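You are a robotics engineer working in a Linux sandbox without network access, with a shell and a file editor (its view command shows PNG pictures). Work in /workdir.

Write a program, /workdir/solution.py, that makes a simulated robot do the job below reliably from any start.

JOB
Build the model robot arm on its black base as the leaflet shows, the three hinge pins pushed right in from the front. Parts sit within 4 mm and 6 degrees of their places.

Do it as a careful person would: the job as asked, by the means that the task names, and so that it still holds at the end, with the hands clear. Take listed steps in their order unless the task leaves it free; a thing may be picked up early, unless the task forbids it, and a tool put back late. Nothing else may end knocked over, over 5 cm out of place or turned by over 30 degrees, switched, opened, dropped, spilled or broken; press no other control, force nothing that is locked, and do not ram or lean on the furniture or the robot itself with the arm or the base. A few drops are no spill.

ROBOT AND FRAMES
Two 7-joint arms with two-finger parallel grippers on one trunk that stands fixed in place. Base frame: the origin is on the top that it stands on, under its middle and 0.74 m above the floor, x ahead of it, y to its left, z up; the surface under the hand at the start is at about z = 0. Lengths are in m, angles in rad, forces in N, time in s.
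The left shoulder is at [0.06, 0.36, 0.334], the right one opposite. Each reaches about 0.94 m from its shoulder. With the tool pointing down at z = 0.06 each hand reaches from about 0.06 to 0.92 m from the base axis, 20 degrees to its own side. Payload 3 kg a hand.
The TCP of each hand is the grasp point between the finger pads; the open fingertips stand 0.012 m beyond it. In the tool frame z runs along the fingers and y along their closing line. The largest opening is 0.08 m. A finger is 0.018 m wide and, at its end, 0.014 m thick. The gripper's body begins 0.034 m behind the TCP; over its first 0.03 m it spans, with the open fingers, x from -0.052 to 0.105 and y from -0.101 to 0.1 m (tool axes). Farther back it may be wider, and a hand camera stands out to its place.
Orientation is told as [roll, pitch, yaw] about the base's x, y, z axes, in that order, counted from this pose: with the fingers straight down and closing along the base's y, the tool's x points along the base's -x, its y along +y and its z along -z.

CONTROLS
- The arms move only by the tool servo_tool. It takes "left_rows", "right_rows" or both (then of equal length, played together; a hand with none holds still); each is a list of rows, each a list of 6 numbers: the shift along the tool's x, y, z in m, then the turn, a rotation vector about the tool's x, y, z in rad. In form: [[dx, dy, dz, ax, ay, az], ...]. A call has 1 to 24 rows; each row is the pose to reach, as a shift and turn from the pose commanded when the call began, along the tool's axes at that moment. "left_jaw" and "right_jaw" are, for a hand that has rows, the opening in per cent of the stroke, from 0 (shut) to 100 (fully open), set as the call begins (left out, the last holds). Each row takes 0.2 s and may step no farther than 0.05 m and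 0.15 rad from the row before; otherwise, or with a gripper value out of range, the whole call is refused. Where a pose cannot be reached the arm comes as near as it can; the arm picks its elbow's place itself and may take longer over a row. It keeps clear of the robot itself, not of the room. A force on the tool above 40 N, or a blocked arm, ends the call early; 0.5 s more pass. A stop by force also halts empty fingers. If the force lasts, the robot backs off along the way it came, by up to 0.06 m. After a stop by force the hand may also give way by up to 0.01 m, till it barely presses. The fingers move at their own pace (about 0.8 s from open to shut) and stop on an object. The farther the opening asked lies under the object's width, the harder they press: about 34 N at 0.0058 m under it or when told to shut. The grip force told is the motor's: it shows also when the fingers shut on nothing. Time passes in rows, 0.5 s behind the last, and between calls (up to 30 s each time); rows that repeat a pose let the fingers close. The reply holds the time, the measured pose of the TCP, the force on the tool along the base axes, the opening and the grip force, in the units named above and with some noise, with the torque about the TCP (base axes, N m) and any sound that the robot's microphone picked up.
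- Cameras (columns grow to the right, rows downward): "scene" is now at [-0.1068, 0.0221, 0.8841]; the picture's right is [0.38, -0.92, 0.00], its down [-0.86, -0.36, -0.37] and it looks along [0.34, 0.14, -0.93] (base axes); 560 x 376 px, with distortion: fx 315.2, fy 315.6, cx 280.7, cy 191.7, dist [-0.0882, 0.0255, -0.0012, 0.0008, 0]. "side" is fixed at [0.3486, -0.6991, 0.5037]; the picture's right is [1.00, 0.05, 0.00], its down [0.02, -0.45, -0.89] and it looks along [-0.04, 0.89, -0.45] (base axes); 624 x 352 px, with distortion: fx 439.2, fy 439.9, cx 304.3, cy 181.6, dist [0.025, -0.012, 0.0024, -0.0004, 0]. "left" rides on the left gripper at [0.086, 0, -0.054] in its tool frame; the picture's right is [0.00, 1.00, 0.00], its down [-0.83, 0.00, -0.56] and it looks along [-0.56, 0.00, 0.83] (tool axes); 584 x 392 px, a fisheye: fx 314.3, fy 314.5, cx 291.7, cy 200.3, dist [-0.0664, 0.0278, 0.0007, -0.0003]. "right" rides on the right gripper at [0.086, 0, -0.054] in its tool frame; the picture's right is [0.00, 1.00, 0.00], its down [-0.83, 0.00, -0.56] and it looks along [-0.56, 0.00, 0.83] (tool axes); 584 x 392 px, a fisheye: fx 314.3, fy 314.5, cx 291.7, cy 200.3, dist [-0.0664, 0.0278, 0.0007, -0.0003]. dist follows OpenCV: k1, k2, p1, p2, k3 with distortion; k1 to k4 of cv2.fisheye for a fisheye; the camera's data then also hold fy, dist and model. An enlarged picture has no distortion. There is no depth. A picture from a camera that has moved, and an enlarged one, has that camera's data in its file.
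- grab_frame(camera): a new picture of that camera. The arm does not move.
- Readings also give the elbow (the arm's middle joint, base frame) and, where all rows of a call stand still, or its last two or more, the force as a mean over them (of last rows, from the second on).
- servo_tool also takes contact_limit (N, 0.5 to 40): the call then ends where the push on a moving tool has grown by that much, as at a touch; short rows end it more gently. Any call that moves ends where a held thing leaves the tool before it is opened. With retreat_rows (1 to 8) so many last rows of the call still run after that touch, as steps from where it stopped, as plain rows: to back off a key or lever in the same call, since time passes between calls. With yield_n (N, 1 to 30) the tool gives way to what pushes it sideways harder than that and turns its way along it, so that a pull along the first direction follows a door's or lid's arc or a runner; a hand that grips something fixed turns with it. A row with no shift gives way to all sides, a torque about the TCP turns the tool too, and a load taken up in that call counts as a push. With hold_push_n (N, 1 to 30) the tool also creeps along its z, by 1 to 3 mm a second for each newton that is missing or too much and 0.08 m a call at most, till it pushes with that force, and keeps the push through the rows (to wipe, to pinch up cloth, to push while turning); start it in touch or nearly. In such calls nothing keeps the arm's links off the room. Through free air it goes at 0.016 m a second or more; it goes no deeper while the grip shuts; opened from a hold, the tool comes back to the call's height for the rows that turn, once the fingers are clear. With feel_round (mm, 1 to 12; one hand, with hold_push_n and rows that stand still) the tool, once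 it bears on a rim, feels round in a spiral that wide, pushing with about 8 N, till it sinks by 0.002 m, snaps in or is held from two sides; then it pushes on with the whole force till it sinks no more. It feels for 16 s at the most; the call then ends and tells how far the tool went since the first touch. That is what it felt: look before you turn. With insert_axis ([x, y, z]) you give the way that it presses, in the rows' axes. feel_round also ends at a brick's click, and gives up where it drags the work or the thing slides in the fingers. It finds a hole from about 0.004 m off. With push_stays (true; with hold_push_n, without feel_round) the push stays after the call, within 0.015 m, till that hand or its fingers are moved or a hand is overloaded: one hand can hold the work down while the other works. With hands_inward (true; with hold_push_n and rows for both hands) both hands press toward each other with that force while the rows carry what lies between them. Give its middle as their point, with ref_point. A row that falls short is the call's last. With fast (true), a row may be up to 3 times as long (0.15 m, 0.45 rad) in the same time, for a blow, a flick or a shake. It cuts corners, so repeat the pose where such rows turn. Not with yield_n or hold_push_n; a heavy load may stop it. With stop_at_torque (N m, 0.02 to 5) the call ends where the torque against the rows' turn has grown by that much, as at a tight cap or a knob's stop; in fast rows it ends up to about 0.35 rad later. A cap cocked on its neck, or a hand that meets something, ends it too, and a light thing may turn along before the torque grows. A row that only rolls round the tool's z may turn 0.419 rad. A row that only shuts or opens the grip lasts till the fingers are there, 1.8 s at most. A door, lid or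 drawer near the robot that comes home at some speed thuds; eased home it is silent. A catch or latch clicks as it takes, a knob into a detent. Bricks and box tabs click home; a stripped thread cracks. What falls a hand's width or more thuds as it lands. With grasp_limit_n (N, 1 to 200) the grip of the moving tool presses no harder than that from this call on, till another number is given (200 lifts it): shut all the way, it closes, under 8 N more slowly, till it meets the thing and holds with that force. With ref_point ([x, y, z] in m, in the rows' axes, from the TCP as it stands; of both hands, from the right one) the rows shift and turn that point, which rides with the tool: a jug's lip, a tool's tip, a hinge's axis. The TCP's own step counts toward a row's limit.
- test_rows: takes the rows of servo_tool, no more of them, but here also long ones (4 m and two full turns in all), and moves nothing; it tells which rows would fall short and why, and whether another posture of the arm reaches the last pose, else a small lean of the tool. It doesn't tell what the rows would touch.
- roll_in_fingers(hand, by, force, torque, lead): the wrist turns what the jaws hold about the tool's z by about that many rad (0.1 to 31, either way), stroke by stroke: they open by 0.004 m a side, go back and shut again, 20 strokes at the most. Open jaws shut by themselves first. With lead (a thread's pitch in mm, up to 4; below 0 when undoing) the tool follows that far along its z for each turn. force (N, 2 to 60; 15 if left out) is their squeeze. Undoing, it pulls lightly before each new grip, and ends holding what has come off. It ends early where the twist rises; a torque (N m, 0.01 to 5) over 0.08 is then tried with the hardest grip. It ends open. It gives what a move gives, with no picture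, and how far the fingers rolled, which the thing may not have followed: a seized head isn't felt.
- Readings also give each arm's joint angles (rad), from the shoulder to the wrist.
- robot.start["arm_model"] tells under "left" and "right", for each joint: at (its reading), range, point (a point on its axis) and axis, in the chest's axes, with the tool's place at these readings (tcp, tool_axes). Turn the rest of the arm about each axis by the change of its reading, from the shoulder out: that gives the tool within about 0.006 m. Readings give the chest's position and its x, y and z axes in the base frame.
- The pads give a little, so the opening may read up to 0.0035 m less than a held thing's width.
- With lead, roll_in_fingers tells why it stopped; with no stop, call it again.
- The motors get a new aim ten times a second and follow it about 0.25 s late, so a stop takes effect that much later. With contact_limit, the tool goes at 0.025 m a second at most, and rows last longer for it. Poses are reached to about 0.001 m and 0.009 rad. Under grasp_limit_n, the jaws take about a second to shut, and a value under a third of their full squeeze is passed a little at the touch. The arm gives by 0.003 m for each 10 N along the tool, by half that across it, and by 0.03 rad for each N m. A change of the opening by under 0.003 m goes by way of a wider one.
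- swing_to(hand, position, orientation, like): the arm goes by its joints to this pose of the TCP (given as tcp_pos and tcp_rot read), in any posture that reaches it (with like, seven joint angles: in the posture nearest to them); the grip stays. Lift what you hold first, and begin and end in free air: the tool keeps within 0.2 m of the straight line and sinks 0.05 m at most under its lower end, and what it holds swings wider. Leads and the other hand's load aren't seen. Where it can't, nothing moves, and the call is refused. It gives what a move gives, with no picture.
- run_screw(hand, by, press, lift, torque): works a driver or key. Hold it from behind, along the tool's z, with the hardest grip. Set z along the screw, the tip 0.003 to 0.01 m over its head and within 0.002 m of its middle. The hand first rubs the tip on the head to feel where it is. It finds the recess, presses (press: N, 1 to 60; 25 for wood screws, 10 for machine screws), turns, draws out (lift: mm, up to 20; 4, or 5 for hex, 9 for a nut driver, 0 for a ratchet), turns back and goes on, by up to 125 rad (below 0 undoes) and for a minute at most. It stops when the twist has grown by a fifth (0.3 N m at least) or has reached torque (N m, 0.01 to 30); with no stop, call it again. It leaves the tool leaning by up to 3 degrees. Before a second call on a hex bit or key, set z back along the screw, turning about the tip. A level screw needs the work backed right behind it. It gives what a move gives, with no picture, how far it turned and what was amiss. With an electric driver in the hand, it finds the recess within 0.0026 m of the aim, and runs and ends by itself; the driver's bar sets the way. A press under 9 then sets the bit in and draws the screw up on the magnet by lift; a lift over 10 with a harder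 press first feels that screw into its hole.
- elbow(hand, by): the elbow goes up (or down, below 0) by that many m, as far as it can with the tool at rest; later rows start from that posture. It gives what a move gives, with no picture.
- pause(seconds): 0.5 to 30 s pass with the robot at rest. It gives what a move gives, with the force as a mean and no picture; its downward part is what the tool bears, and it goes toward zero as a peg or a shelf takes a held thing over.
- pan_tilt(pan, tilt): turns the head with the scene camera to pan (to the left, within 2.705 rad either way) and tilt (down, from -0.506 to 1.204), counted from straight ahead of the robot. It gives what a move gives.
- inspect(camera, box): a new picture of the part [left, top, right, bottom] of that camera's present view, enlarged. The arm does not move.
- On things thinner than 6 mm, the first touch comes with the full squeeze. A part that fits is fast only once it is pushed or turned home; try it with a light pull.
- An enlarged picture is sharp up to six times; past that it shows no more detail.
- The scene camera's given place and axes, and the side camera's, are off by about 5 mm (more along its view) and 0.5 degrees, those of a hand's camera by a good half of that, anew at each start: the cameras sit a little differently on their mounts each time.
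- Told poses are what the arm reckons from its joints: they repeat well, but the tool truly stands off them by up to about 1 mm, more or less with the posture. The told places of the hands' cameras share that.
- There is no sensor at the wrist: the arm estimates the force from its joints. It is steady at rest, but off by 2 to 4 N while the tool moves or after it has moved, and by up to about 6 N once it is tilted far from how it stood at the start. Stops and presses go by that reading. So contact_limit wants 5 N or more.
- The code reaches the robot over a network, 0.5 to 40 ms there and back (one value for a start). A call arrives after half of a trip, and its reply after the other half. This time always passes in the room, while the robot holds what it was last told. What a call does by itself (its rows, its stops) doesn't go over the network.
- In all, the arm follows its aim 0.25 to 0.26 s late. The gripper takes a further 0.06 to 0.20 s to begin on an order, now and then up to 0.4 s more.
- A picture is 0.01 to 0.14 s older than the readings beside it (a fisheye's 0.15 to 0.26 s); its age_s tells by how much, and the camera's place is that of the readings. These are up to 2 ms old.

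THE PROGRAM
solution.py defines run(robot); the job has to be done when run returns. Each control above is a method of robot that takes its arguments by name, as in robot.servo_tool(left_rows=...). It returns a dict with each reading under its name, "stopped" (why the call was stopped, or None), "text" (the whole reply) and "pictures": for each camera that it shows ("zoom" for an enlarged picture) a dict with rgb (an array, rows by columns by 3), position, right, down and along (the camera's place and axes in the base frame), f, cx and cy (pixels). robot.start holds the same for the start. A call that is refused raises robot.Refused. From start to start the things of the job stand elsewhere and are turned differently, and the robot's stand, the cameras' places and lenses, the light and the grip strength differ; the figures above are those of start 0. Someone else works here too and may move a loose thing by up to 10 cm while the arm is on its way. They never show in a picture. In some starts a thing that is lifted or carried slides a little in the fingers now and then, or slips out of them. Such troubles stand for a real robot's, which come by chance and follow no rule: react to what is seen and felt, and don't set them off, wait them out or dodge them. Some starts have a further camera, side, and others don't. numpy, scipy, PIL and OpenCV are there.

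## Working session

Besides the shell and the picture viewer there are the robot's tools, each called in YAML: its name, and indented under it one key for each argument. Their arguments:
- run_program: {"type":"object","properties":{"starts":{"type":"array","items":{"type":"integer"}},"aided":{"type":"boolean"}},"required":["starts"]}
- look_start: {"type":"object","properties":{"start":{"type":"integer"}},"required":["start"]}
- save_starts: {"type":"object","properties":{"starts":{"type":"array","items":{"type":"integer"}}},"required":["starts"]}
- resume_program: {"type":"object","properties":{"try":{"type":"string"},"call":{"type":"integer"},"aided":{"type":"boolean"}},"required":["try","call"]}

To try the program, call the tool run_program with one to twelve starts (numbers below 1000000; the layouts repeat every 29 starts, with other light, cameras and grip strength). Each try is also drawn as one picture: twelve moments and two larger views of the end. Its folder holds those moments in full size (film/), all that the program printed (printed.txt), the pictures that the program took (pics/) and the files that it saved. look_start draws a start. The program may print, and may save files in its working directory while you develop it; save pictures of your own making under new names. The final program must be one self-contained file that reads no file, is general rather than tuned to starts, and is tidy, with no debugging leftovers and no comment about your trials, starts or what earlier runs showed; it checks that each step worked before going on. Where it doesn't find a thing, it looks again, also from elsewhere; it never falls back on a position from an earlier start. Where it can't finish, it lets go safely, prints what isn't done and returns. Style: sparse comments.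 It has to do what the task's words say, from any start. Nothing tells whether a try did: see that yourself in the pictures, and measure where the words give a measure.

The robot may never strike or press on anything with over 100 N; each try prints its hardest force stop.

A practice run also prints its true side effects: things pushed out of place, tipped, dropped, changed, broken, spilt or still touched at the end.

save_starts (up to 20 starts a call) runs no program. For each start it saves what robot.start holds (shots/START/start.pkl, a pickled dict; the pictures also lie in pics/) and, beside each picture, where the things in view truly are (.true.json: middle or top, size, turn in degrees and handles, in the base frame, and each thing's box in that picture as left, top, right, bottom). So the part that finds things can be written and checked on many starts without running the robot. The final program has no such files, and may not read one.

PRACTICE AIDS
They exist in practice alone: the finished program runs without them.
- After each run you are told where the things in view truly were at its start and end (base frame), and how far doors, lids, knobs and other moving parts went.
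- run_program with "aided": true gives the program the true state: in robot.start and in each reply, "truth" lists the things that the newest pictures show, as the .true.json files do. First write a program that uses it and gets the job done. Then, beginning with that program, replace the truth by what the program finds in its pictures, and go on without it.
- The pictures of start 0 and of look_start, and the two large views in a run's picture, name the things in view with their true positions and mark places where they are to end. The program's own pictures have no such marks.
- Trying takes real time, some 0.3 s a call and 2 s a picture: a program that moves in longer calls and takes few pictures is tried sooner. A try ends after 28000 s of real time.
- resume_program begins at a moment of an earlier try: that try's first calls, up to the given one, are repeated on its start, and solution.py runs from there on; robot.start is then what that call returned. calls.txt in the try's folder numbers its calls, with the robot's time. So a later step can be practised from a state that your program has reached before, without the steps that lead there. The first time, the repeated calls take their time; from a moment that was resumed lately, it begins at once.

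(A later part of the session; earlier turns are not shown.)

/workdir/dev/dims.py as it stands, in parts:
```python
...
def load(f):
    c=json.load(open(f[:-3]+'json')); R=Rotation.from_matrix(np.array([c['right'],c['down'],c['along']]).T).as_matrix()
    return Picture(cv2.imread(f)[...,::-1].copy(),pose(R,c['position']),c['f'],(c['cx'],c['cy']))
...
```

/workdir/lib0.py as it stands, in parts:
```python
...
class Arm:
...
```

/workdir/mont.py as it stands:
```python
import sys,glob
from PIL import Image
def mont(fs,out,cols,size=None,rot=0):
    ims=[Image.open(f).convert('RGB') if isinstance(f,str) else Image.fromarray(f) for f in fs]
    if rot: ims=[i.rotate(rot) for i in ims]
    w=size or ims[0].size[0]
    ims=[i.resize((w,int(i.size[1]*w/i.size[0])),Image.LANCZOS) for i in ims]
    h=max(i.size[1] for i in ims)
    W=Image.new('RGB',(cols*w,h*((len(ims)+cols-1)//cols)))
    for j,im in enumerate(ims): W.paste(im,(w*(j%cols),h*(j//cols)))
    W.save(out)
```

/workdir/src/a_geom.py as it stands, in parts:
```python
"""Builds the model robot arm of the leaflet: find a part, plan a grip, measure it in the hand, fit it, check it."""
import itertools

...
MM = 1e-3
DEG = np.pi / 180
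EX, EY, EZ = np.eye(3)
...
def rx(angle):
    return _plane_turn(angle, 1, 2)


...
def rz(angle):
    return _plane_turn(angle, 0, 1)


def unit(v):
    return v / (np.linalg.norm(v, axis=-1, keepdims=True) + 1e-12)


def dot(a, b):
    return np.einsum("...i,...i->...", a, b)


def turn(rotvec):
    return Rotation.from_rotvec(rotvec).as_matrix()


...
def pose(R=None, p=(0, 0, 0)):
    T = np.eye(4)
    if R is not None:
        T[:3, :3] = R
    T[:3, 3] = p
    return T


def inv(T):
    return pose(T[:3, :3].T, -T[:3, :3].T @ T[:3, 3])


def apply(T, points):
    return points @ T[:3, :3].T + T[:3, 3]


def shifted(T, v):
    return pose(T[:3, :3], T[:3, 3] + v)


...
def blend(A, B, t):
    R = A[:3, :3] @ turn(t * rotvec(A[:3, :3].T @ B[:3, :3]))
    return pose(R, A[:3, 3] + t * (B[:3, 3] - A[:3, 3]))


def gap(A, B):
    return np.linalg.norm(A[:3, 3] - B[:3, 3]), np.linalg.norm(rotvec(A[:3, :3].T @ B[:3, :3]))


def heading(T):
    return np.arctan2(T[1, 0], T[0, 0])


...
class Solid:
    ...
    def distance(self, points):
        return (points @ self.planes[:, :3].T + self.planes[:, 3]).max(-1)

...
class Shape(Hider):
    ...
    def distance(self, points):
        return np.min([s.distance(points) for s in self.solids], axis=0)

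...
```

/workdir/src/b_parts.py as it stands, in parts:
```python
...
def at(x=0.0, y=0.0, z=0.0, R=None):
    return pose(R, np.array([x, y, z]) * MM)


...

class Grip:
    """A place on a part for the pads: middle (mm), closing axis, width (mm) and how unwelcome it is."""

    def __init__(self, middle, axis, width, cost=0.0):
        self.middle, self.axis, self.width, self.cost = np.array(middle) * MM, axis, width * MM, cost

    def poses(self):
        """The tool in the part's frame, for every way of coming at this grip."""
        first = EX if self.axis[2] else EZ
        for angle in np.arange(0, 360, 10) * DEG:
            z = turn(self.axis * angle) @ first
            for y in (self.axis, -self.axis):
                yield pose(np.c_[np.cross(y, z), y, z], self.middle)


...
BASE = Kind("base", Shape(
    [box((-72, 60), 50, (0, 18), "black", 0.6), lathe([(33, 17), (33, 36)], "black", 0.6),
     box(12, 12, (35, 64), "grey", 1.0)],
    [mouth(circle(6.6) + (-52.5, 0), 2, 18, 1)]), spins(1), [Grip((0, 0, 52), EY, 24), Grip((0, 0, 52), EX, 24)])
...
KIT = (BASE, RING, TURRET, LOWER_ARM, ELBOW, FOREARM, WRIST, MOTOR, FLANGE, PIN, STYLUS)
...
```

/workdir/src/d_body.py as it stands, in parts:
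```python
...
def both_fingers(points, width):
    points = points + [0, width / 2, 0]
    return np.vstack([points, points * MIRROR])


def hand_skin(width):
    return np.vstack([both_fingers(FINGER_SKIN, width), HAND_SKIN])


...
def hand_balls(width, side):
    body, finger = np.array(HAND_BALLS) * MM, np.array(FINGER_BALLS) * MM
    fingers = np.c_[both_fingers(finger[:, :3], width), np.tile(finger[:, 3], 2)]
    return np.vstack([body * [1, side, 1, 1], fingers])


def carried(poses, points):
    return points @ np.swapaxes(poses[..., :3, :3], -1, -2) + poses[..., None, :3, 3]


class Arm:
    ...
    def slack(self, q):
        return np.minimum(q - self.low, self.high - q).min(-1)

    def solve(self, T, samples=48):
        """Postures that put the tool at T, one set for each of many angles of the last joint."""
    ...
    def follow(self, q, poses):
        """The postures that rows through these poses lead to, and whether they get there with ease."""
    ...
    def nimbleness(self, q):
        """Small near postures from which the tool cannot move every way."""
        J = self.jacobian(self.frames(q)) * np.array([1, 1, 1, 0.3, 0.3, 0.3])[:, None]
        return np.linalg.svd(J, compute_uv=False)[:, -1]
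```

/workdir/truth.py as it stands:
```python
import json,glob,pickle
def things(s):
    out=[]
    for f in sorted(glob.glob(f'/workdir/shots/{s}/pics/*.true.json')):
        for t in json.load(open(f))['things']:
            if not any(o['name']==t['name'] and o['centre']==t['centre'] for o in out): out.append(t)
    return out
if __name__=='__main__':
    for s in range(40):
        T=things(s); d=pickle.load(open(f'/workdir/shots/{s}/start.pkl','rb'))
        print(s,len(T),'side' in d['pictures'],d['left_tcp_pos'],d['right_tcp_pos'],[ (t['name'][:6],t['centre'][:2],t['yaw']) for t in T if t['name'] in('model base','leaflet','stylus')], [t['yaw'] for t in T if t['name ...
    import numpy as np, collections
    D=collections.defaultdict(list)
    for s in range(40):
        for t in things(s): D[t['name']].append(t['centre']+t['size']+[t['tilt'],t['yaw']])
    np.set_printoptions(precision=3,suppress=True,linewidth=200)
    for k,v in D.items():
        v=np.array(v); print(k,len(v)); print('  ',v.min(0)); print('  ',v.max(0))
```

```bash
cd /workdir && python - <<'EOF'
s=open('src/b_parts.py').read()
s=s.replace('''class Grip:
    """A place on a part for the pads: middle (mm), closing axis, width (mm) and how unwelcome it is."""

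    def __init__(self, middle, axis, width, cost=0.0):
        self.middle, self.axis, self.width, self.cost = np.array(middle) * MM, axis, width * MM, cost

    def poses(self):
        """The tool in the part's frame, for every way of coming at this grip."""
        first = EX if self.axis[2] else EZ
        for angle in np.arange(0, 360, 10) * DEG:
            z = turn(self.axis * angle) @ first
            for y in (self.axis, -self.axis):
                yield pose(np.c_[np.cross(y, z), y, z], self.middle)
''','''class Pinch:
    """A place on a part for the pads: middle (mm), closing axis, width (mm) and how unwelcome it is."""

    def __init__(self, middle, axis, width, cost=0.0):
        self.middle, self.axis, self.width, self.cost = np.array(middle) * MM, axis, width * MM, cost
''').replace('Grip(','Pinch(').replace('grips','pinches')
s=s.replace('Pinch((0, 0, 14), rz','Pinch((0, 0, 10.8), rz')
s=s.replace('''[Pinch((0, 0, 56), EY, 40), Pinch((0, 0, 44), EY, 40, 0.2), Pinch((0, 0, 52), EX, 46, 0.2),
     Pinch((0, 0, 42), EX, 46, 0.4)]''','''[Pinch((0, 0, 54), EY, 40), Pinch((0, 0, 42), EY, 40, 0.2), Pinch((0, 0, 52), EX, 46, 0.1),
     Pinch((0, 0, 42), EX, 46, 0.3)]''')
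s=s.replace('Pinch((0, 0, 67), EY, 40)','Pinch((0, 0, 65), EY, 40)')
s=s.replace('[Pinch((0, 0, 29), EY, 28), Pinch((0, 0, 24), EY, 28, 0.2)]','[Pinch((0, 0, 27), EY, 28)]')
s=s.replace('[Pinch((0, 0, 39), EY, 30), Pinch((0, 0, 36), EY, 30, 0.2), Pinch((0, 0, 30), EY, 30, 1.0)]','[Pinch((0, 0, 35), EY, 30), Pinch((0, 0, 38.5), EY, 30, 0.2), Pinch((0, 0, 30), EY, 30, 0.5)]')
s=s.replace('[Pinch((0, 0, 80), EY, 14), Pinch((0, 0, 77), EY, 14, 0.2)]','[Pinch((0, 0, 77), EY, 14), Pinch((0, 0, 80), EY, 14, 0.1)]')
open('src/b_parts.py','w').write(s)
EOF
cat > src/e_plan.py <<'EOF'


# ---------------------------------------------------------------- free space

AMPLE = 40 * MM


class Part:
    def __init__(self, kind, T):
        self.kind, self.T = kind, T
        self.step = None

    @property
    def middle(self):
        return apply(self.T, self.kind.shape.middle)

    @property
    def corners(self):
        return apply(self.T, self.kind.shape.corners)


class Table:
    """A map of how high things other than the kit may stand on the table."""
    CELL = 4 * MM
    X, Y = np.arange(-0.24, 1.0, CELL), np.arange(-1.0, 1.16, CELL)
    CELLS = np.stack(np.meshgrid(X, Y, [0.0], indexing="ij"), -1)[:, :, 0]
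    LEVELS = np.array([20, 40, 70, 100, 140, 180, 225, 275, 370, 480, 1500]) * MM

    def __init__(self, height):
        floors = np.r_[0, self.LEVELS[:-1]] + 1e-6
        self.away = np.stack([cv2.distanceTransform((height < floor).astype(np.uint8), cv2.DIST_L2, 5)
                              for floor in floors], -1).clip(0, 1000) * self.CELL

    @classmethod
    def index(cls, points):
        return tuple(np.clip(((points[..., k] - axis[0]) / cls.CELL + 0.5).astype(int), 0, len(axis) - 1)
                     for k, axis in enumerate((cls.X, cls.Y)))

    def room(self, points):
        above = np.maximum(points[..., 2:] - self.LEVELS, 0)
        return np.minimum(np.sqrt((self.away[self.index(points)] ** 2 + above ** 2).min(-1)), points[..., 2])


class Obstacles:
    """Solids, each taken as a box whose upright edges may be rounded, and the table."""

    def __init__(self, table, placed):
        self.table = table
        rows = [(T[:3, :3], apply(T, s.middle), s.half, s.rounding) for s, T in placed]
        self.axes, self.middles, self.halves, self.roundings = (np.array(column) for column in zip(*rows))
        self.radii = np.linalg.norm(self.halves, axis=1)

    def room(self, points, radii=0.0):
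        flat = points.reshape(-1, 3)
        reach = AMPLE + np.max(radii)
        room = self.table.room(flat) if self.table else np.full(len(flat), reach)
        outside = np.maximum(np.maximum(flat.min(0) - self.middles, self.middles - flat.max(0)), 0)
        near = np.flatnonzero(np.linalg.norm(outside, axis=1) < self.radii + reach)
        middles = self.middles[near]
        square = dot(flat, flat)[:, None] - 2 * flat @ middles.T + dot(middles, middles)
        i, k = np.nonzero(square < (self.radii[near] + reach) ** 2)
        k = near[k]
        d = abs(np.einsum("ni,nij->nj", flat[i] - self.middles[k], self.axes[k])) - self.halves[k]
        u, v = d[:, 0] + self.roundings[k], d[:, 1] + self.roundings[k]
        u = np.hypot(np.maximum(u, 0), np.maximum(v, 0)) + np.minimum(np.maximum(u, v), 0) - self.roundings[k]
        d = np.hypot(np.maximum(u, 0), np.maximum(d[:, 2], 0)) + np.minimum(np.maximum(u, d[:, 2]), 0)
        np.minimum.at(room, i, d)
        return np.minimum(room.reshape(points.shape[:-1]) - radii, AMPLE)


def placed(parts):
    return [(solid, part.T) for part in parts for solid in part.kind.shape.solids]


def between_balls(points, radii, others, other_radii):
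    square = dot(points, points)[..., None] - 2 * points @ others.swapaxes(-1, -2) + dot(others, others)[..., None, :]
    return (np.sqrt(np.maximum(square, 0)) - other_radii).min(-1) - radii


def load_balls(shape, T):
    """Balls that cover a shape at T."""
    balls = []
    for solid in shape.solids:
        counts = np.ceil(solid.half / (11 * MM)).astype(int)
        cell = solid.half / counts
        for index in np.ndindex(*counts):
            balls.append([*apply(T, solid.middle - solid.half + (2 * np.array(index) + 1) * cell), np.linalg.norm(cell)])
    return np.array(balls)


class Space:
    """What one arm has to keep clear of: obstacles, the rest of the robot, and itself."""
    SHY = 12 * MM
    LEVERS = np.array([0.75, 0.75, 0.5, 0.55, 0.25, 0.28, 0.14])

    def __init__(self, arm, obstacles, robot_balls):
        self.arm, self.obstacles = arm, obstacles
        self.others = np.vstack([robot_balls, np.array(MAST) * MM])

    def room(self, q, gear, touching=False):
        """Clearance of each ball of the arm and of the gear on its tool; touching gear may near the obstacles."""
        arm, n = self.arm, len(self.arm.radii)
        frames = arm.frames(q)
        points = np.concatenate([arm.balls(frames), carried(frames[:, 6], gear[:, :3])], 1)
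        radii, owner = np.r_[arm.radii, gear[:, 3]], np.r_[arm.owner, [7] * len(gear)]
        room = np.full(points.shape[:2], AMPLE)
        span = slice(5, n if touching else None)
        room[:, span] = self.obstacles.room(points[:, span], radii[span])
        own = between_balls(points, radii, self.others[:, :3], self.others[:, 3])
        low = owner >= 4
        own[:, low] = np.minimum(own[:, low], between_balls(points[:, low], radii[low], arm.foot[:, :3], arm.foot[:, 3]))
        for moving, fixed in (((owner == 4) & (np.arange(len(owner)) > 21), owner <= 1),
                              (owner >= 5, owner <= 2), (owner == 7, (owner == 3) | (np.arange(len(owner)) == 20))):
            gaps = between_balls(points[:, moving], radii[moving], points[:, fixed], radii[fixed])
            own[:, moving] = np.minimum(own[:, moving], gaps)
        return np.minimum(room, own - self.SHY)

    def route(self, start, goal, gear, margin=22 * MM):
        """Postures to swing through from start to goal, or None."""
        ends = np.array([start, goal])
        tight = self.room(ends, gear) - 2 * MM

        def length(a, b):
            return np.linalg.norm((a - b) * self.LEVERS, axis=-1)

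        def free(q):
            ramp = 0.15 * np.maximum(length(q[:, None], ends) - 0.02, 0)
            need = np.minimum((tight + ramp[..., None]).min(1), margin)
            return (self.room(q, gear) >= need).all(1)

        def clear(a, b):
            q = np.linspace(a, b, int(length(a, b) / 0.012) + 2)
            return free(q[2::5]).all() and free(q).all() if len(q) > 8 else free(q).all()

        def link(trees, q):
            """Joins q to a node of each tree that it can be reached from; a path if that links both trees."""
            chains = []
            for tree in trees:
                for chain in sorted(tree, key=lambda c: length(c[-1], q))[:2]:
                    if clear(chain[-1], q):
                        chains.append(chain + [q])
                        tree.append(chains[-1])
                        break
            return chains[0] + chains[1][-2::-1] if len(chains) == 2 else None

        if clear(start, goal):
            return self.split([start, goal])
        rng, trees = np.random.default_rng(0), ([[start]], [[goal]])
        for sigma in np.repeat([0.15, 0.25, 0.4, 0.6, 0.8], 3):
            q = start + rng.uniform(-0.1, 1.1, (60, 1)) * (goal - start) + rng.normal(0, sigma, (60, 7))
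            q = np.clip(q, self.arm.low + 0.1, self.arm.high - 0.1)
            q = q[free(q)]
            for via in q[np.argsort(length(q, start) + length(q, goal))[:14]]:
                path = link(trees, via)
                if path:
                    k = 0
                    while k < len(path) - 2:
                        del path[k + 1:next(j for j in range(len(path) - 1, k, -1) if j == k + 1 or clear(path[k], path[j]))]
                        k += 1
                    return self.split(path)
        return None

    def split(self, path):
        """Cuts a path into swings along which the tool keeps near a straight line."""
        out = []
        for a, b in zip(path, path[1:]):
            p = self.arm.frames(np.linspace(a, b, 17))[:, 6, :3, 3]
            astray = np.linalg.norm(p - np.linspace(p[0], p[-1], 17), axis=1).max()
            if astray > 0.14 or p[:, 2].min() < min(p[0, 2], p[-1, 2]) - 0.03:
                out += self.split([a, (a + b) / 2, b])
            else:
                out.append(b)
        return out


# ---------------------------------------------------------------- grips and reaches

PAD_MIDDLE = 3.5 * MM
PAD = np.array([(x, 0, z) for x in np.linspace(-8, 8, 17) for z in np.linspace(-4, 11, 9)]) * MM
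EASY = np.array([0, 0.1, 0, 2.0, 0, 1.05, -0.785])


def shortfall(value, enough):
    return np.maximum(1 - value / enough, 0) ** 2


class Grip:
    """The tool's pose in a part's frame."""

    def __init__(self, T, width, cost=0.0):
        self.T, self.width, self.cost = T, width, cost


@functools.cache
def grips_of(kind):
    grips = []
    for pinch in kind.pinches:
        found = []
        for angle in np.arange(0, 360, 10) * DEG:
            z = turn(pinch.axis * angle) @ (EX if pinch.axis[2] else EZ)
            for y in (pinch.axis, -pinch.axis):
                T = pose(np.c_[np.cross(y, z), y, z], pinch.middle - PAD_MIDDLE * z)
                if (kind.shape.distance(apply(T, both_fingers(FINGER_SKIN, pinch.width + 2 * MM))).min() > 0.5 * MM
                        and kind.shape.distance(apply(T, HAND_SKIN)).min() > 5 * MM):
                    found.append((T, (kind.shape.distance(apply(T, both_fingers(PAD, pinch.width))) < 0.4 * MM).mean()))
        best = max(touch for _, touch in found)
        grips += [Grip(T, pinch.width, pinch.cost + 0.5 * (1 - touch / best)) for T, touch in found if touch > 0.7 * best]
    return grips


def lean_cost(poses):
    lean = np.arccos(np.clip(-poses[..., 2, 2], -1, 1))
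    return np.where(lean < 101 * DEG, 0.35 * (lean / (45 * DEG)) ** 2, np.inf)


def posture_cost(arm, q):
    away = (q * arm.signs - EASY) * [0.1, 0.15, 0.2, 0.1, 0.15, 0.12, 0.1]
    return dot(away, away) + shortfall(arm.slack(q), 0.35)


def straight(A, B, step=20 * MM):
    shift, angle = gap(A, B)
    n = max(1, int(np.ceil(max(shift / step, angle / 0.1))))
    return [blend(A, B, (k + 1) / n) for k in range(n)]


class Reach:
    """A swing to a posture at entry, a straight move to T and a straight move on to leave."""

    def __init__(self, arm, entry, T, leave, opening, trail, cost):
        self.arm, self.entry, self.T, self.leave, self.opening = arm, entry, T, leave, opening
        self.trail, self.cost = trail, cost


class Visit:
    """Finds ways for a hand to take a part at a pose, or (given the shift that brings it in) to put it there."""

    def __init__(self, space, obstacles, kind, T, inward=None, lift=70 * MM, turns=None):
        self.space, self.obstacles, self.inward, self.lift = space, obstacles, inward, lift
        self.poses = T @ (kind.turns if turns is None else turns)
        self.itself = Obstacles(None, placed([Part(kind, T)]))

    def tools(self, grip):
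        tools = self.poses @ grip.T
        return tools[np.isfinite(lean_cost(tools))]

    def hand_cost(self, poses, width, free):
        """The cost of passing through these poses with the fingers that far apart."""
        skin = carried(np.array(poses), hand_skin(width))
        room = self.obstacles.room(skin)
        fingers, body = np.split(room, [2 * len(FINGER_SKIN)], axis=1)
        if fingers.min() < 1.0 * MM or body.min() < 4 * MM or (free and self.itself.room(skin).min() < 1.5 * MM):
            return np.inf
        return 0.6 * shortfall(fingers.min(), 6 * MM) + 2 * shortfall(body.min(), 18 * MM)

    def paths(self, T, grip):
        """The cheapest entry, exit and opening for the hand alone."""
        taking = self.inward is None
        loaded = shifted(T, self.lift * EZ if taking else -self.inward)
        cost = self.hand_cost([T] + straight(T, loaded, 12 * MM), grip.width, False)
        best = (np.inf,)
        if cost < np.inf:
            ways = [-T[:3, 2], EZ] + ([] if taking else [-unit(self.inward)])
            for (k, way), (spare, extra) in itertools.product(enumerate(ways), ((9, 0), (6, 0.1), (3.5, 0.35))):
                extra += 0.15 * k
                if cost + extra < best[0]:
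                    opening, empty = min(grip.width + 2 * spare * MM, STROKE), shifted(T, 75 * MM * way)
                    total = max(cost, self.hand_cost([T] + straight(T, empty, 12 * MM), opening, True)) + extra
                    if total < best[0]:
                        best = (total, empty, loaded, opening) if taking else (total, loaded, empty, opening)
        return best

    def reach(self, T, grip, near):
        cost, *path = self.paths(T, grip)
        if cost == np.inf:
            return None
        arm, (entry, leave, opening) = self.space.arm, path
        q = arm.solve(entry)
        gear = hand_balls(opening, arm.side)
        if len(q):
            q = q[self.space.room(q, gear, True).min(1) > 5 * MM]
        if not len(q):
            return None
        trail, ok = arm.follow(q, straight(entry, T, 30 * MM) + straight(T, leave, 30 * MM))
        trail = np.concatenate([q[:, None], trail], 1)[ok]
        if not len(trail):
            return None
        flat = trail.reshape(-1, 7)
        room = self.space.room(flat, gear, True).min(1)
        costs = (posture_cost(arm, flat) + 1.5 * shortfall(room, 30 * MM) + 2 * shortfall(arm.nimbleness(flat), 0.09)
                 + np.where(room > 3 * MM, 0, np.inf)).reshape(len(trail), -1).max(1)
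        costs += 0 if near is None else 0.03 * abs(trail[:, 0] - near).sum(1)
        k = np.argmin(costs)
        return Reach(arm, entry, T, leave, opening, trail[k], cost + costs[k] + lean_cost(T)) if costs[k] < np.inf else None

    def best(self, grip, near=None, limit=np.inf):
        tools, arm = self.tools(grip), self.space.arm
        if len(tools):
            tools = tools[self.obstacles.room(carried(tools, hand_skin(grip.width + 7 * MM)[::5])).min(1) > MM]
        bounds = []
        for T in tools:
            q = arm.solve(T, 24)
            far = 0 if near is None else 0.03 * abs(q - near).sum(1)
            bounds.append(lean_cost(T) + np.min(posture_cost(arm, q) + far, initial=np.inf))
        best = None
        for k in np.argsort(bounds):
            if bounds[k] + 0.1 >= limit:
                break
            reach = self.reach(tools[k], grip, near)
            if reach and reach.cost < limit:
                best, limit = reach, reach.cost
        return best


class Transfer:
    def __init__(self, grip, take, put):
        self.grip, self.take, self.put, self.arm = grip, take, put, take.arm
        self.cost = grip.cost + take.cost + put.cost


def plan_transfer(kind, take, put, limit=np.inf, refused=lambda grip: False):
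    """The cheapest grip that serves for both visits."""
    options = []
    for grip in grips_of(kind):
        leans = [np.min(lean_cost(visit.poses @ grip.T)) for visit in (take, put)]
        options.append((grip.cost + sum(leans), leans[0], grip))
    best = None
    for bound, lean, grip in sorted(options, key=lambda option: option[0]):
        if bound + 0.3 >= limit:
            break
        if refused(grip):
            continue
        there = put.best(grip, limit=limit - grip.cost - lean)
        here = there and take.best(grip, there.trail[0], limit - grip.cost - there.cost)
        if here:
            best = Transfer(grip, here, there)
            limit = best.cost
    return best
EOF
sed -i 's/^import itertools/import functools\nimport itertools/' src/a_geom.py
cat > dev/base.py <<'EOF'
import sys,glob,pickle,json,time; sys.path.insert(0,'/workdir')
for _f in sorted(glob.glob('/workdir/src/*.py')): exec(compile(open(_f).read(),_f,'exec'))
from truth import things
from mont import mont
np.set_printoptions(precision=3,suppress=True,linewidth=200)
NAMES={k.name:k for k in KIT}; NAMES['model base']=BASE
def from_truth(t):
    k=NAMES[t['name']]; R=rz(t['yaw']*DEG)@rx(t['tilt']*DEG)
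    return Part(k,pose(R,t['centre'])@pose(None,-k.shape.middle))
def true_parts(ts): return [from_truth(t) for t in ts if t['name'] in NAMES]
def paint(h,T,x,y,z):
    p=apply(inv(T),Table.CELLS); m=(p[...,0]>x[0])&(p[...,0]<x[1])&(p[...,1]>y[0])&(p[...,1]<y[1]); h[m]=np.maximum(h,z(p) if callable(z) else z)[m]
def true_table(ts):
    h=np.zeros(Table.CELLS.shape[:2])
    for t in ts:
        T=pose(rz(t['yaw']*DEG),t['centre'][:2]+[0])
        if t['name']=='leaflet': paint(h,T,(-.21,.21),(-.1,.1),lambda p:np.minimum((p[...,1]+.1)*1.7+.01,.27))
        if t['name']=='stylus': paint(h,T,(-.255,.015),(-.02,.02),.02)
    h[Table.CELLS[...,0]>0.82]=1
    return Table(h)
EOF
python - <<'EOF'
exec(open('/workdir/dev/base.py').read())
for s in (0,10,22):
    for t in things(s):
        if t['name'] in('leaflet','stylus','hinge pin','lower arm') or t['tilt']: print(s,t['name'],t['centre'],t['size'],t['yaw'],t['tilt'])
print([ (s,len(things(s))) for s in range(29)])
t=time.time()
for k in KIT: print(k.name,len(grips_of(k)))
print(time.time()-t)
EOF
```

```text
0 lower arm [0.27, 0.358, 0.01] [0.036, 0.02, 0.11] -86.0 90
0 hinge pin [0.324, -0.006, 0.014] [0.018, 0.018, 0.056] -74.0 90
0 hinge pin [0.339, -0.055, 0.014] [0.018, 0.018, 0.056] -74.0 90
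0 hinge pin [0.352, -0.102, 0.014] [0.018, 0.018, 0.056] -74.0 90
0 stylus [0.453, -0.227, 0.046] [0.014, 0.014, 0.084] -85.0 0
0 leaflet [0.621, 0.072, 0.133] [0.42, 0.193, 0.265] -82.0 0
10 lower arm [0.379, 0.191, 0.01] [0.036, 0.02, 0.11] -96.0 90
10 hinge pin [0.338, -0.181, 0.014] [0.018, 0.018, 0.056] -103.0 90
10 hinge pin [0.327, -0.231, 0.014] [0.018, 0.018, 0.056] -103.0 90
10 hinge pin [0.316, -0.278, 0.014] [0.018, 0.018, 0.056] -103.0 90
10 axis motor [0.474, -0.171, 0.014] [0.028, 0.028, 0.04] -78.0 90
10 stylus [0.444, -0.354, 0.046] [0.014, 0.014, 0.084] -81.0 0
10 leaflet [0.585, 0.073, 0.133] [0.42, 0.193, 0.265] -89.0 0
22 lower arm [0.444, 0.149, 0.01] [0.036, 0.02, 0.11] -102.0 90
22 elbow housing [0.462, 0.23, 0.02] [0.094, 0.04, 0.09] -81.0 90
22 hinge pin [0.298, -0.206, 0.014] [0.018, 0.018, 0.056] -120.0 90
22 hinge pin [0.272, -0.25, 0.014] [0.018, 0.018, 0.056] -120.0 90
22 hinge pin [0.248, -0.293, 0.014] [0.018, 0.018, 0.056] -120.0 90
22 stylus [0.417, -0.428, 0.046] [0.014, 0.014, 0.084] -90.0 0
22 leaflet [0.621, -0.06, 0.133] [0.42, 0.193, 0.265] -87.0 0
[(0, 16), (1, 16), (2, 16), (3, 16), (4, 16), (5, 16), (6, 16), (7, 16), (8, 16), (9, 16), (10, 16), (11, 16), (12, 16), (13, 16), (14, 16), (15, 16), (16, 16), (17, 16), (18, 16), (19, 16), (20, 16), (21, 16), (22, 16), (23, 16), (24, 16), (25, 16), (26, 16), (27, 16), (28, 16)]
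base 63
dial ring 432
turret 144
lower arm 326
elbow housing 126
forearm 150
wrist housing 106
axis motor 68
tool flange 178
hinge pin 120
stylus 112
0.705369234085083
```

```bash
cd /workdir && cat > dev/feas.py <<'EOF'
exec(open('/workdir/dev/base.py').read())
REST=box((-25,25),(-14,2),(9,41))
def run(s,yaw=None):
    d=pickle.load(open(f'/workdir/shots/{s}/start.pkl','rb')); ts=things(s)
    parts=true_parts(ts); table=true_table(ts); arms=[Arm(d,n) for n in('left','right')]
    fixed=[(REST,p.T) for p in parts if p.kind is PIN]
    done={BASE:[p for p in parts if p.kind is BASE][0]}; done[BASE].step=True
    line=f'{s:2d} y={done[BASE].T[1,3]:.2f} yaw={heading(done[BASE].T)/DEG:5.0f} '; t0=time.time()
    for st in LEAFLET:
        goal=done[st.host].T@st.place; best=None
        for part in [p for p in parts if p.kind is st.kind and not p.step]:
            obs=Obstacles(table,placed([p for p in parts if p is not part])+fixed)
            for a,o in sorted((arms,arms[::-1]),key=lambda ao:np.linalg.norm(ao[0].shoulder-part.middle)):
                qo=np.array([0.5,0,0,1.35,0,1.79,0])*[-1,1,1,1,1,1,1]
                sp=Space(a,obs,np.vstack([np.c_[o.balls(o.frames(qo))[0],o.radii],o.foot]))
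                tr=plan_transfer(st.kind,Visit(sp,obs,st.kind,part.T),Visit(sp,obs,st.kind,goal,done[st.host].T[:3,:3]@st.way*(st.depth+20*MM)),best[0].cost if best else 8)
                if tr: best=tr,part,sp
        if best:
            tr,part,sp=best; gear=np.vstack([hand_balls(tr.grip.width,tr.arm.side),load_balls(st.kind.shape,inv(tr.grip.T))])
            r=sp.route(tr.take.trail[-1],tr.put.trail[0],gear)
            ln=lambda T:np.arccos(-T[2,2])/DEG
            line+=f'|{tr.arm.name[0]}{tr.cost:.1f} {ln(tr.take.T):.0f}/{ln(tr.put.T):.0f} {len(r) if r else "X"}'
        else: line+='|NONE'+st.title[:7]; part=[p for p in parts if p.kind is st.kind and not p.step][0]
        part.T=goal; part.step=st; done[st.kind]=part
    print(line,f'{time.time()-t0:.0f}s',flush=True)
if __name__=='__main__':
    for s in map(int,sys.argv[1:]): run(s)
EOF
export OMP_NUM_THREADS=1 OPENBLAS_NUM_THREADS=1; (timeout 500 python dev/feas.py 0 1 2 3 > /tmp/a.txt &  timeout 500 python dev/feas.py 4 5 6 7 >/tmp/b.txt; wait); cat /tmp/a.txt /tmp/b.txt
```

```text
 0 y=0.17 yaw= -122 |r1.5 0/0 2|l1.7 30/30 5|l5.0 10/100 5|r2.8 20/48 4|l1.3 40/40 2|r4.1 20/48 X|NONEbase mo|r0.3 10/10 2|r0.4 20/20 3|l1.1 20/20 5|r0.5 0/0 X|r2.1 10/18 X|r0.6 0/0 2|r0.3 0/0 2 69s
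 1 y=-0.01 yaw= -173 |r1.0 0/0 2|r0.4 10/10 2|r1.7 0/90 3|l1.9 30/52 4|r0.2 0/0 2|NONEelbow p|NONEbase mo|r0.3 0/0 3|l0.8 30/30 4|r1.0 0/0 4|r2.0 10/10 X|l2.7 10/10 4|r0.6 10/10 3|r0.4 10/10 3 71s
 2 y=0.20 yaw=   -9 |r0.7 0/0 2|r0.5 10/10 3|r1.8 20/70 2|l2.7 10/46 1|l1.8 10/10 3|l3.2 20/36 1|NONEbase mo|r0.2 0/0 4|r3.4 60/60 3|r1.1 10/10 X|l1.3 10/10 2|NONEwrist p|l0.4 0/0 2|l0.3 0/0 2 100s
 3 y=0.09 yaw=  -96 |r1.4 0/0 2|r0.1 0/0 2|l1.3 30/60 2|l2.9 10/46 X|r1.7 40/40 2|l2.0 20/36 3|NONEbase mo|r0.3 0/0 3|r0.4 0/0 4|l1.1 0/0 2|l0.9 20/20 3|NONEwrist p|r0.5 0/0 2|l0.4 0/0 2 51s
 4 y=0.13 yaw=  -87 |NONEdial ri|l0.4 20/20 2|r2.1 30/60 4|l2.0 20/48 2|r1.3 10/10 2|r1.8 30/41 4|NONEbase mo|r0.2 0/0 3|r0.4 10/10 4|l0.9 30/30 4|l0.4 20/20 1|l1.4 10/18 3|l0.5 0/0 2|r0.4 10/10 2 49s
 5 y=0.21 yaw=  -19 |l2.4 nan/nan 3|l1.5 50/50 3|r2.6 0/90 1|l2.7 20/36 1|r0.9 30/30 2|l2.6 20/36 2|NONEbase mo|r0.2 0/0 3|r0.2 0/0 3|NONEforearm|l2.0 20/20 2|r1.7 10/18 2|r0.5 0/0 4|l0.3 0/0 2 61s
 6 y=0.20 yaw= -180 |l1.7 0/0 2|r0.3 20/20 2|l1.7 20/70 3|l2.7 20/36 3|l2.5 50/50 5|l2.6 20/36 3|NONEbase mo|r0.3 0/0 3|l0.2 0/0 2|r0.7 0/0 2|r0.3 0/0 2|r1.6 20/20 4|r2.5 40/40 4|r0.5 0/0 2 57s
 7 y=0.07 yaw=  -79 |r0.9 nan/nan 2|r0.5 20/20 2|r1.8 10/80 3|l2.8 10/46 1|l0.4 20/20 2|l2.5 0/90 3|NONEbase mo|r0.3 0/0 4|r0.2 0/0 2|l0.9 20/20 2|NONEwrist h|l2.4 10/18 2|l0.6 10/10 3|l0.4 0/0 2 71s/workdir/dev/feas.py:21: RuntimeWarning: invalid value encountered in arccos
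  ln=lambda T:np.arccos(-T[2,2])/DEG
```

```bash
cd /workdir && cat > dev/why.py <<'EOF'
exec(open('/workdir/dev/feas.py').read().split("def run")[0])
s=int(sys.argv[1]); title=sys.argv[2]
d=pickle.load(open(f'/workdir/shots/{s}/start.pkl','rb')); ts=things(s)
parts=true_parts(ts); table=true_table(ts); arms=[Arm(d,n) for n in('left','right')]
fixed=[(REST,p.T) for p in parts if p.kind is PIN]
done={BASE:[p for p in parts if p.kind is BASE][0]}; done[BASE].step=True
for st in LEAFLET:
    goal=done[st.host].T@st.place; part=[p for p in parts if p.kind is st.kind and not p.step][0]
    if st.title.startswith(title): break
    part.T=goal; part.step=st; done[st.kind]=part
obs=Obstacles(table,placed([p for p in parts if p is not part])+fixed); print(part.middle,goal[:3,3])
V=[]
for a,o in (arms,arms[::-1]):
    qo=np.array([0.5,0,0,1.35,0,1.79,0])*[-1,1,1,1,1,1,1]
    sp=Space(a,obs,np.vstack([np.c_[o.balls(o.frames(qo))[0],o.radii],o.foot]))
    V+=[Visit(sp,obs,st.kind,part.T),Visit(sp,obs,st.kind,goal,done[st.host].T[:3,:3]@st.way*(st.depth+20*MM))]
for g in grips_of(st.kind):
    h=[min([v.paths(T,g)[0] for T in v.tools(g)],default=np.inf) for v in V[:2]]
    if h[1]<np.inf and (h[0]<np.inf or len(sys.argv)>3):
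        print((g.T[:3,3]*1e3).round(0),'z',g.T[:3,2].round(2),'x',g.T[:3,0].round(2),'hand',np.round(h,1),'L,R',[round(float(r.cost),1) if (r:=v.best(g)) else None for v in V])
EOF
export OMP_NUM_THREADS=1 OPENBLAS_NUM_THREADS=1; python dev/why.py 3 "base mo" 1; python dev/why.py 1 "elbow p";  python dev/why.py 3 "wrist p"; python dev/why.py 4 "dial" | head -20
```

```text
[ 0.421 -0.352  0.02 ] [0.285 0.14  0.008]
[-2.  0. 30.] z [ 0.64  0.   -0.77] x [-0.77  0.   -0.64] hand [inf 1.1] L,R [None, 1.7, None, 1.6]
[ 2.  0. 30.] z [-0.64  0.   -0.77] x [ 0.77  0.   -0.64] hand [inf 1.1] L,R [None, 1.7, None, 1.6]
[ 0.302 -0.192  0.014] [ 0.323 -0.03   0.158]
[-4.  0. 57.] z [1. 0. 0.] x [ 0.  0. -1.] hand [0.  0.5] L,R [0.1, None, 1.0, None]
[-4.  0. 57.] z [1. 0. 0.] x [-0.  0.  1.] hand [0.  0.5] L,R [0.1, None, 0.9, None]
[-3.  0. 58.] z [ 0.98  0.   -0.17] x [-0.17  0.   -0.98] hand [0.3 0.1] L,R [0.4, None, 1.9, None]
[-3.  0. 58.] z [ 0.98  0.   -0.17] x [ 0.17 -0.    0.98] hand [0.3 0.1] L,R [0.3, None, 1.9, None]
[-3.  0. 58.] z [ 0.94  0.   -0.34] x [-0.34  0.   -0.94] hand [0.9 0.2] L,R [None, 1.1, None, 0.9]
[-3.  0. 58.] z [ 0.94  0.   -0.34] x [ 0.34 -0.    0.94] hand [0.9 0.2] L,R [None, 2.0, None, 1.4]
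[ 3.  0. 58.] z [-0.94  0.   -0.34] x [-0.34  0.    0.94] hand [0.9 0.2] L,R [None, 2.0, None, 1.4]
[ 3.  0. 58.] z [-0.94  0.   -0.34] x [ 0.34  0.   -0.94] hand [0.9 0.2] L,R [None, 1.1, None, 0.9]
[ 3.  0. 58.] z [-0.98  0.   -0.17] x [-0.17  0.    0.98] hand [0.3 0.1] L,R [0.3, None, 1.9, None]
[ 3.  0. 58.] z [-0.98  0.   -0.17] x [ 0.17  0.   -0.98] hand [0.3 0.1] L,R [0.4, None, 1.9, None]
[ 4.  0. 57.] z [-1.  0. -0.] x [-0.  0.  1.] hand [0.  0.5] L,R [0.1, None, 0.9, None]
[ 4.  0. 57.] z [-1.  0. -0.] x [ 0.  0. -1.] hand [0.  0.5] L,R [0.1, None, 1.0, None]
[ 0.23  -0.25   0.014] [0.293 0.002 0.2  ]
[-3.  0. 58.] z [ 0.98  0.   -0.17] x [-0.17  0.   -0.98] hand [0.1 0.6] L,R [None, 0.8, None, 0.9]
[-3.  0. 58.] z [ 0.98  0.   -0.17] x [ 0.17 -0.    0.98] hand [0.1 0.5] L,R [None, 0.6, None, 1.1]
[-3.  0. 58.] z [ 0.94  0.   -0.34] x [-0.34  0.   -0.94] hand [0.2 0.2] L,R [None, 0.5, None, 0.4]
[-3.  0. 58.] z [ 0.94  0.   -0.34] x [ 0.34 -0.    0.94] hand [0.2 0.2] L,R [None, 0.6, None, 0.5]
[-3.  0. 59.] z [ 0.87  0.   -0.5 ] x [-0.5   0.   -0.87] hand [0.2 0.3] L,R [None, 0.6, None, 0.5]
[-3.  0. 59.] z [ 0.87  0.   -0.5 ] x [ 0.5  -0.    0.87] hand [1.4 0.3] L,R [None, 1.2, None, 1.4]
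[-3.  0. 59.] z [ 0.77  0.   -0.64] x [-0.64  0.   -0.77] hand [0.3 0.3] L,R [None, 1.0, None, 0.8]
[-2.  0. 60.] z [ 0.64  0.   -0.77] x [-0.77  0.   -0.64] hand [1.3 0.3] L,R [None, 1.2, None, None]
[ 2.  0. 60.] z [-0.64  0.   -0.77] x [ 0.77  0.   -0.64] hand [1.3 0.3] L,R [None, 1.2, None, None]
[ 3.  0. 59.] z [-0.77  0.   -0.64] x [ 0.64  0.   -0.77] hand [0.3 0.3] L,R [None, 1.0, None, 0.8]
[ 3.  0. 59.] z [-0.87  0.   -0.5 ] x [-0.5   0.    0.87] hand [1.4 0.3] L,R [None, 1.2, None, 1.4]
[ 3.  0. 59.] z [-0.87  0.   -0.5 ] x [ 0.5   0.   -0.87] hand [0.2 0.3] L,R [None, 0.6, None, 0.5]
[ 3.  0. 58.] z [-0.94  0.   -0.34] x [-0.34  0.    0.94] hand [0.2 0.2] L,R [None, 0.6, None, 0.5]
[ 3.  0. 58.] z [-0.94  0.   -0.34] x [ 0.34  0.   -0.94] hand [0.2 0.2] L,R [None, 0.5, None, 0.4]
[ 3.  0. 58.] z [-0.98  0.   -0.17] x [-0.17  0.    0.98] hand [0.1 0.5] L,R [None, 0.6, None, 1.1]
[ 3.  0. 58.] z [-0.98  0.   -0.17] x [ 0.17  0.   -0.98] hand [0.1 0.6] L,R [None, 0.8, None, 0.9]
[0.156 0.259 0.005] [0.29  0.132 0.036]
[-0.  0. 14.] z [ 0.  0. -1.] x [-1.  0. -0.] hand [0.2 0.2] L,R [None, 0.8, None, 0.3]
[-0.  0. 14.] z [ 0.  0. -1.] x [ 1. -0.  0.] hand [0.2 0.2] L,R [None, 0.8, None, 0.3]
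[-0. -0. 14.] z [ 0.  0. -1.] x [-0.97 -0.26 -0.  ] hand [0.2 0.2] L,R [None, 0.8, None, 0.2]
[-0. -0. 14.] z [ 0.  0. -1.] x [0.97 0.26 0.  ] hand [0.2 0.2] L,R [None, 0.8, None, 0.2]
[-0. -0. 14.] z [ 0.  0. -1.] x [-0.87 -0.5  -0.  ] hand [0.2 0.2] L,R [None, 0.8, None, 0.2]
[-0. -0. 14.] z [ 0.  0. -1.] x [0.87 0.5  0.  ] hand [0.2 0.2] L,R [None, 0.8, None, 0.2]
[-0. -0. 14.] z [ 0.  0. -1.] x [-0.71 -0.71 -0.  ] hand [0.2 0.2] L,R [None, 0.7, None, 0.3]
[-0. -0. 14.] z [ 0.  0. -1.] x [0.71 0.71 0.  ] hand [0.2 0.2] L,R [None, 0.7, None, 0.3]
[-0. -0. 14.] z [ 0.  0. -1.] x [-0.5  -0.87 -0.  ] hand [0.2 0.2] L,R [None, 0.8, None, 0.3]
[-0. -0. 14.] z [ 0.  0. -1.] x [0.5  0.87 0.  ] hand [0.2 0.2] L,R [None, 0.8, None, 0.3]
[-0. -0. 14.] z [ 0.  0. -1.] x [-0.26 -0.97 -0.  ] hand [0.2 0.2] L,R [None, 0.7, None, 0.3]
[-0. -0. 14.] z [ 0.  0. -1.] x [0.26 0.97 0.  ] hand [0.2 0.2] L,R [None, 0.7, None, 0.3]
```

```bash
cd /workdir && cat >> dev/why.py <<'EOF'
def explain(v,g):
    arm=v.space.arm
    for T in v.tools(g):
        c,*path=v.paths(T,g)
        if c==np.inf: continue
        q=arm.solve(path[0]); gear=hand_balls(path[2],arm.side)
        if not len(q): print('  no ik',np.degrees(np.arccos(-T[2,2]))); continue
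        r=v.space.room(q,gear,True); k=np.argmax(r.min(1)); tr,ok=arm.follow(q, straight(path[0], T, 30 * MM) + straight(T, path[1], 30 * MM))
        print('  ',arm.name,'lean %.0f'%np.degrees(np.arccos(-T[2,2])),len(q),'best room %.3f'%r[k].min(),'ball',r[k].argmin(),'ok',ok.sum(),(ok&(r.min(1)>.005)).sum(),'pre %.4f'%v.obstacles.room(carried(T[None], hand_skin(g.width + 7 * MM)[::5])).min())
if os.environ.get('E'):
    vi,zz=eval(os.environ['E'])
    g=[g for g in grips_of(st.kind) if abs(g.T[2,2]-zz)<.02][0]; print(g.T.round(3))
    for i in vi: explain(V[i],g)
EOF
sed -i '1a import os' dev/why.py; export OMP_NUM_THREADS=1 OPENBLAS_NUM_THREADS=1; E="(1,3),-.17" python dev/why.py 1 "elbow p" | tail -n +14; E="(0,2),-.17" python dev/why.py 3 "wrist p" | tail -n +18
```

```text
[[-0.174  0.     0.985 -0.003]
 [ 0.     1.     0.     0.   ]
 [-0.985  0.    -0.174  0.055]
 [ 0.     0.     0.     1.   ]]
[[-0.174  0.     0.985 -0.003]
 [ 0.     1.     0.     0.   ]
 [-0.985  0.    -0.174  0.055]
 [ 0.     0.     0.     1.   ]]
   left lean 10 22 best room -0.016 ball 30 ok 22 0 pre 0.0027
   right lean 10 10 best room -0.016 ball 30 ok 0 0 pre 0.0027
```

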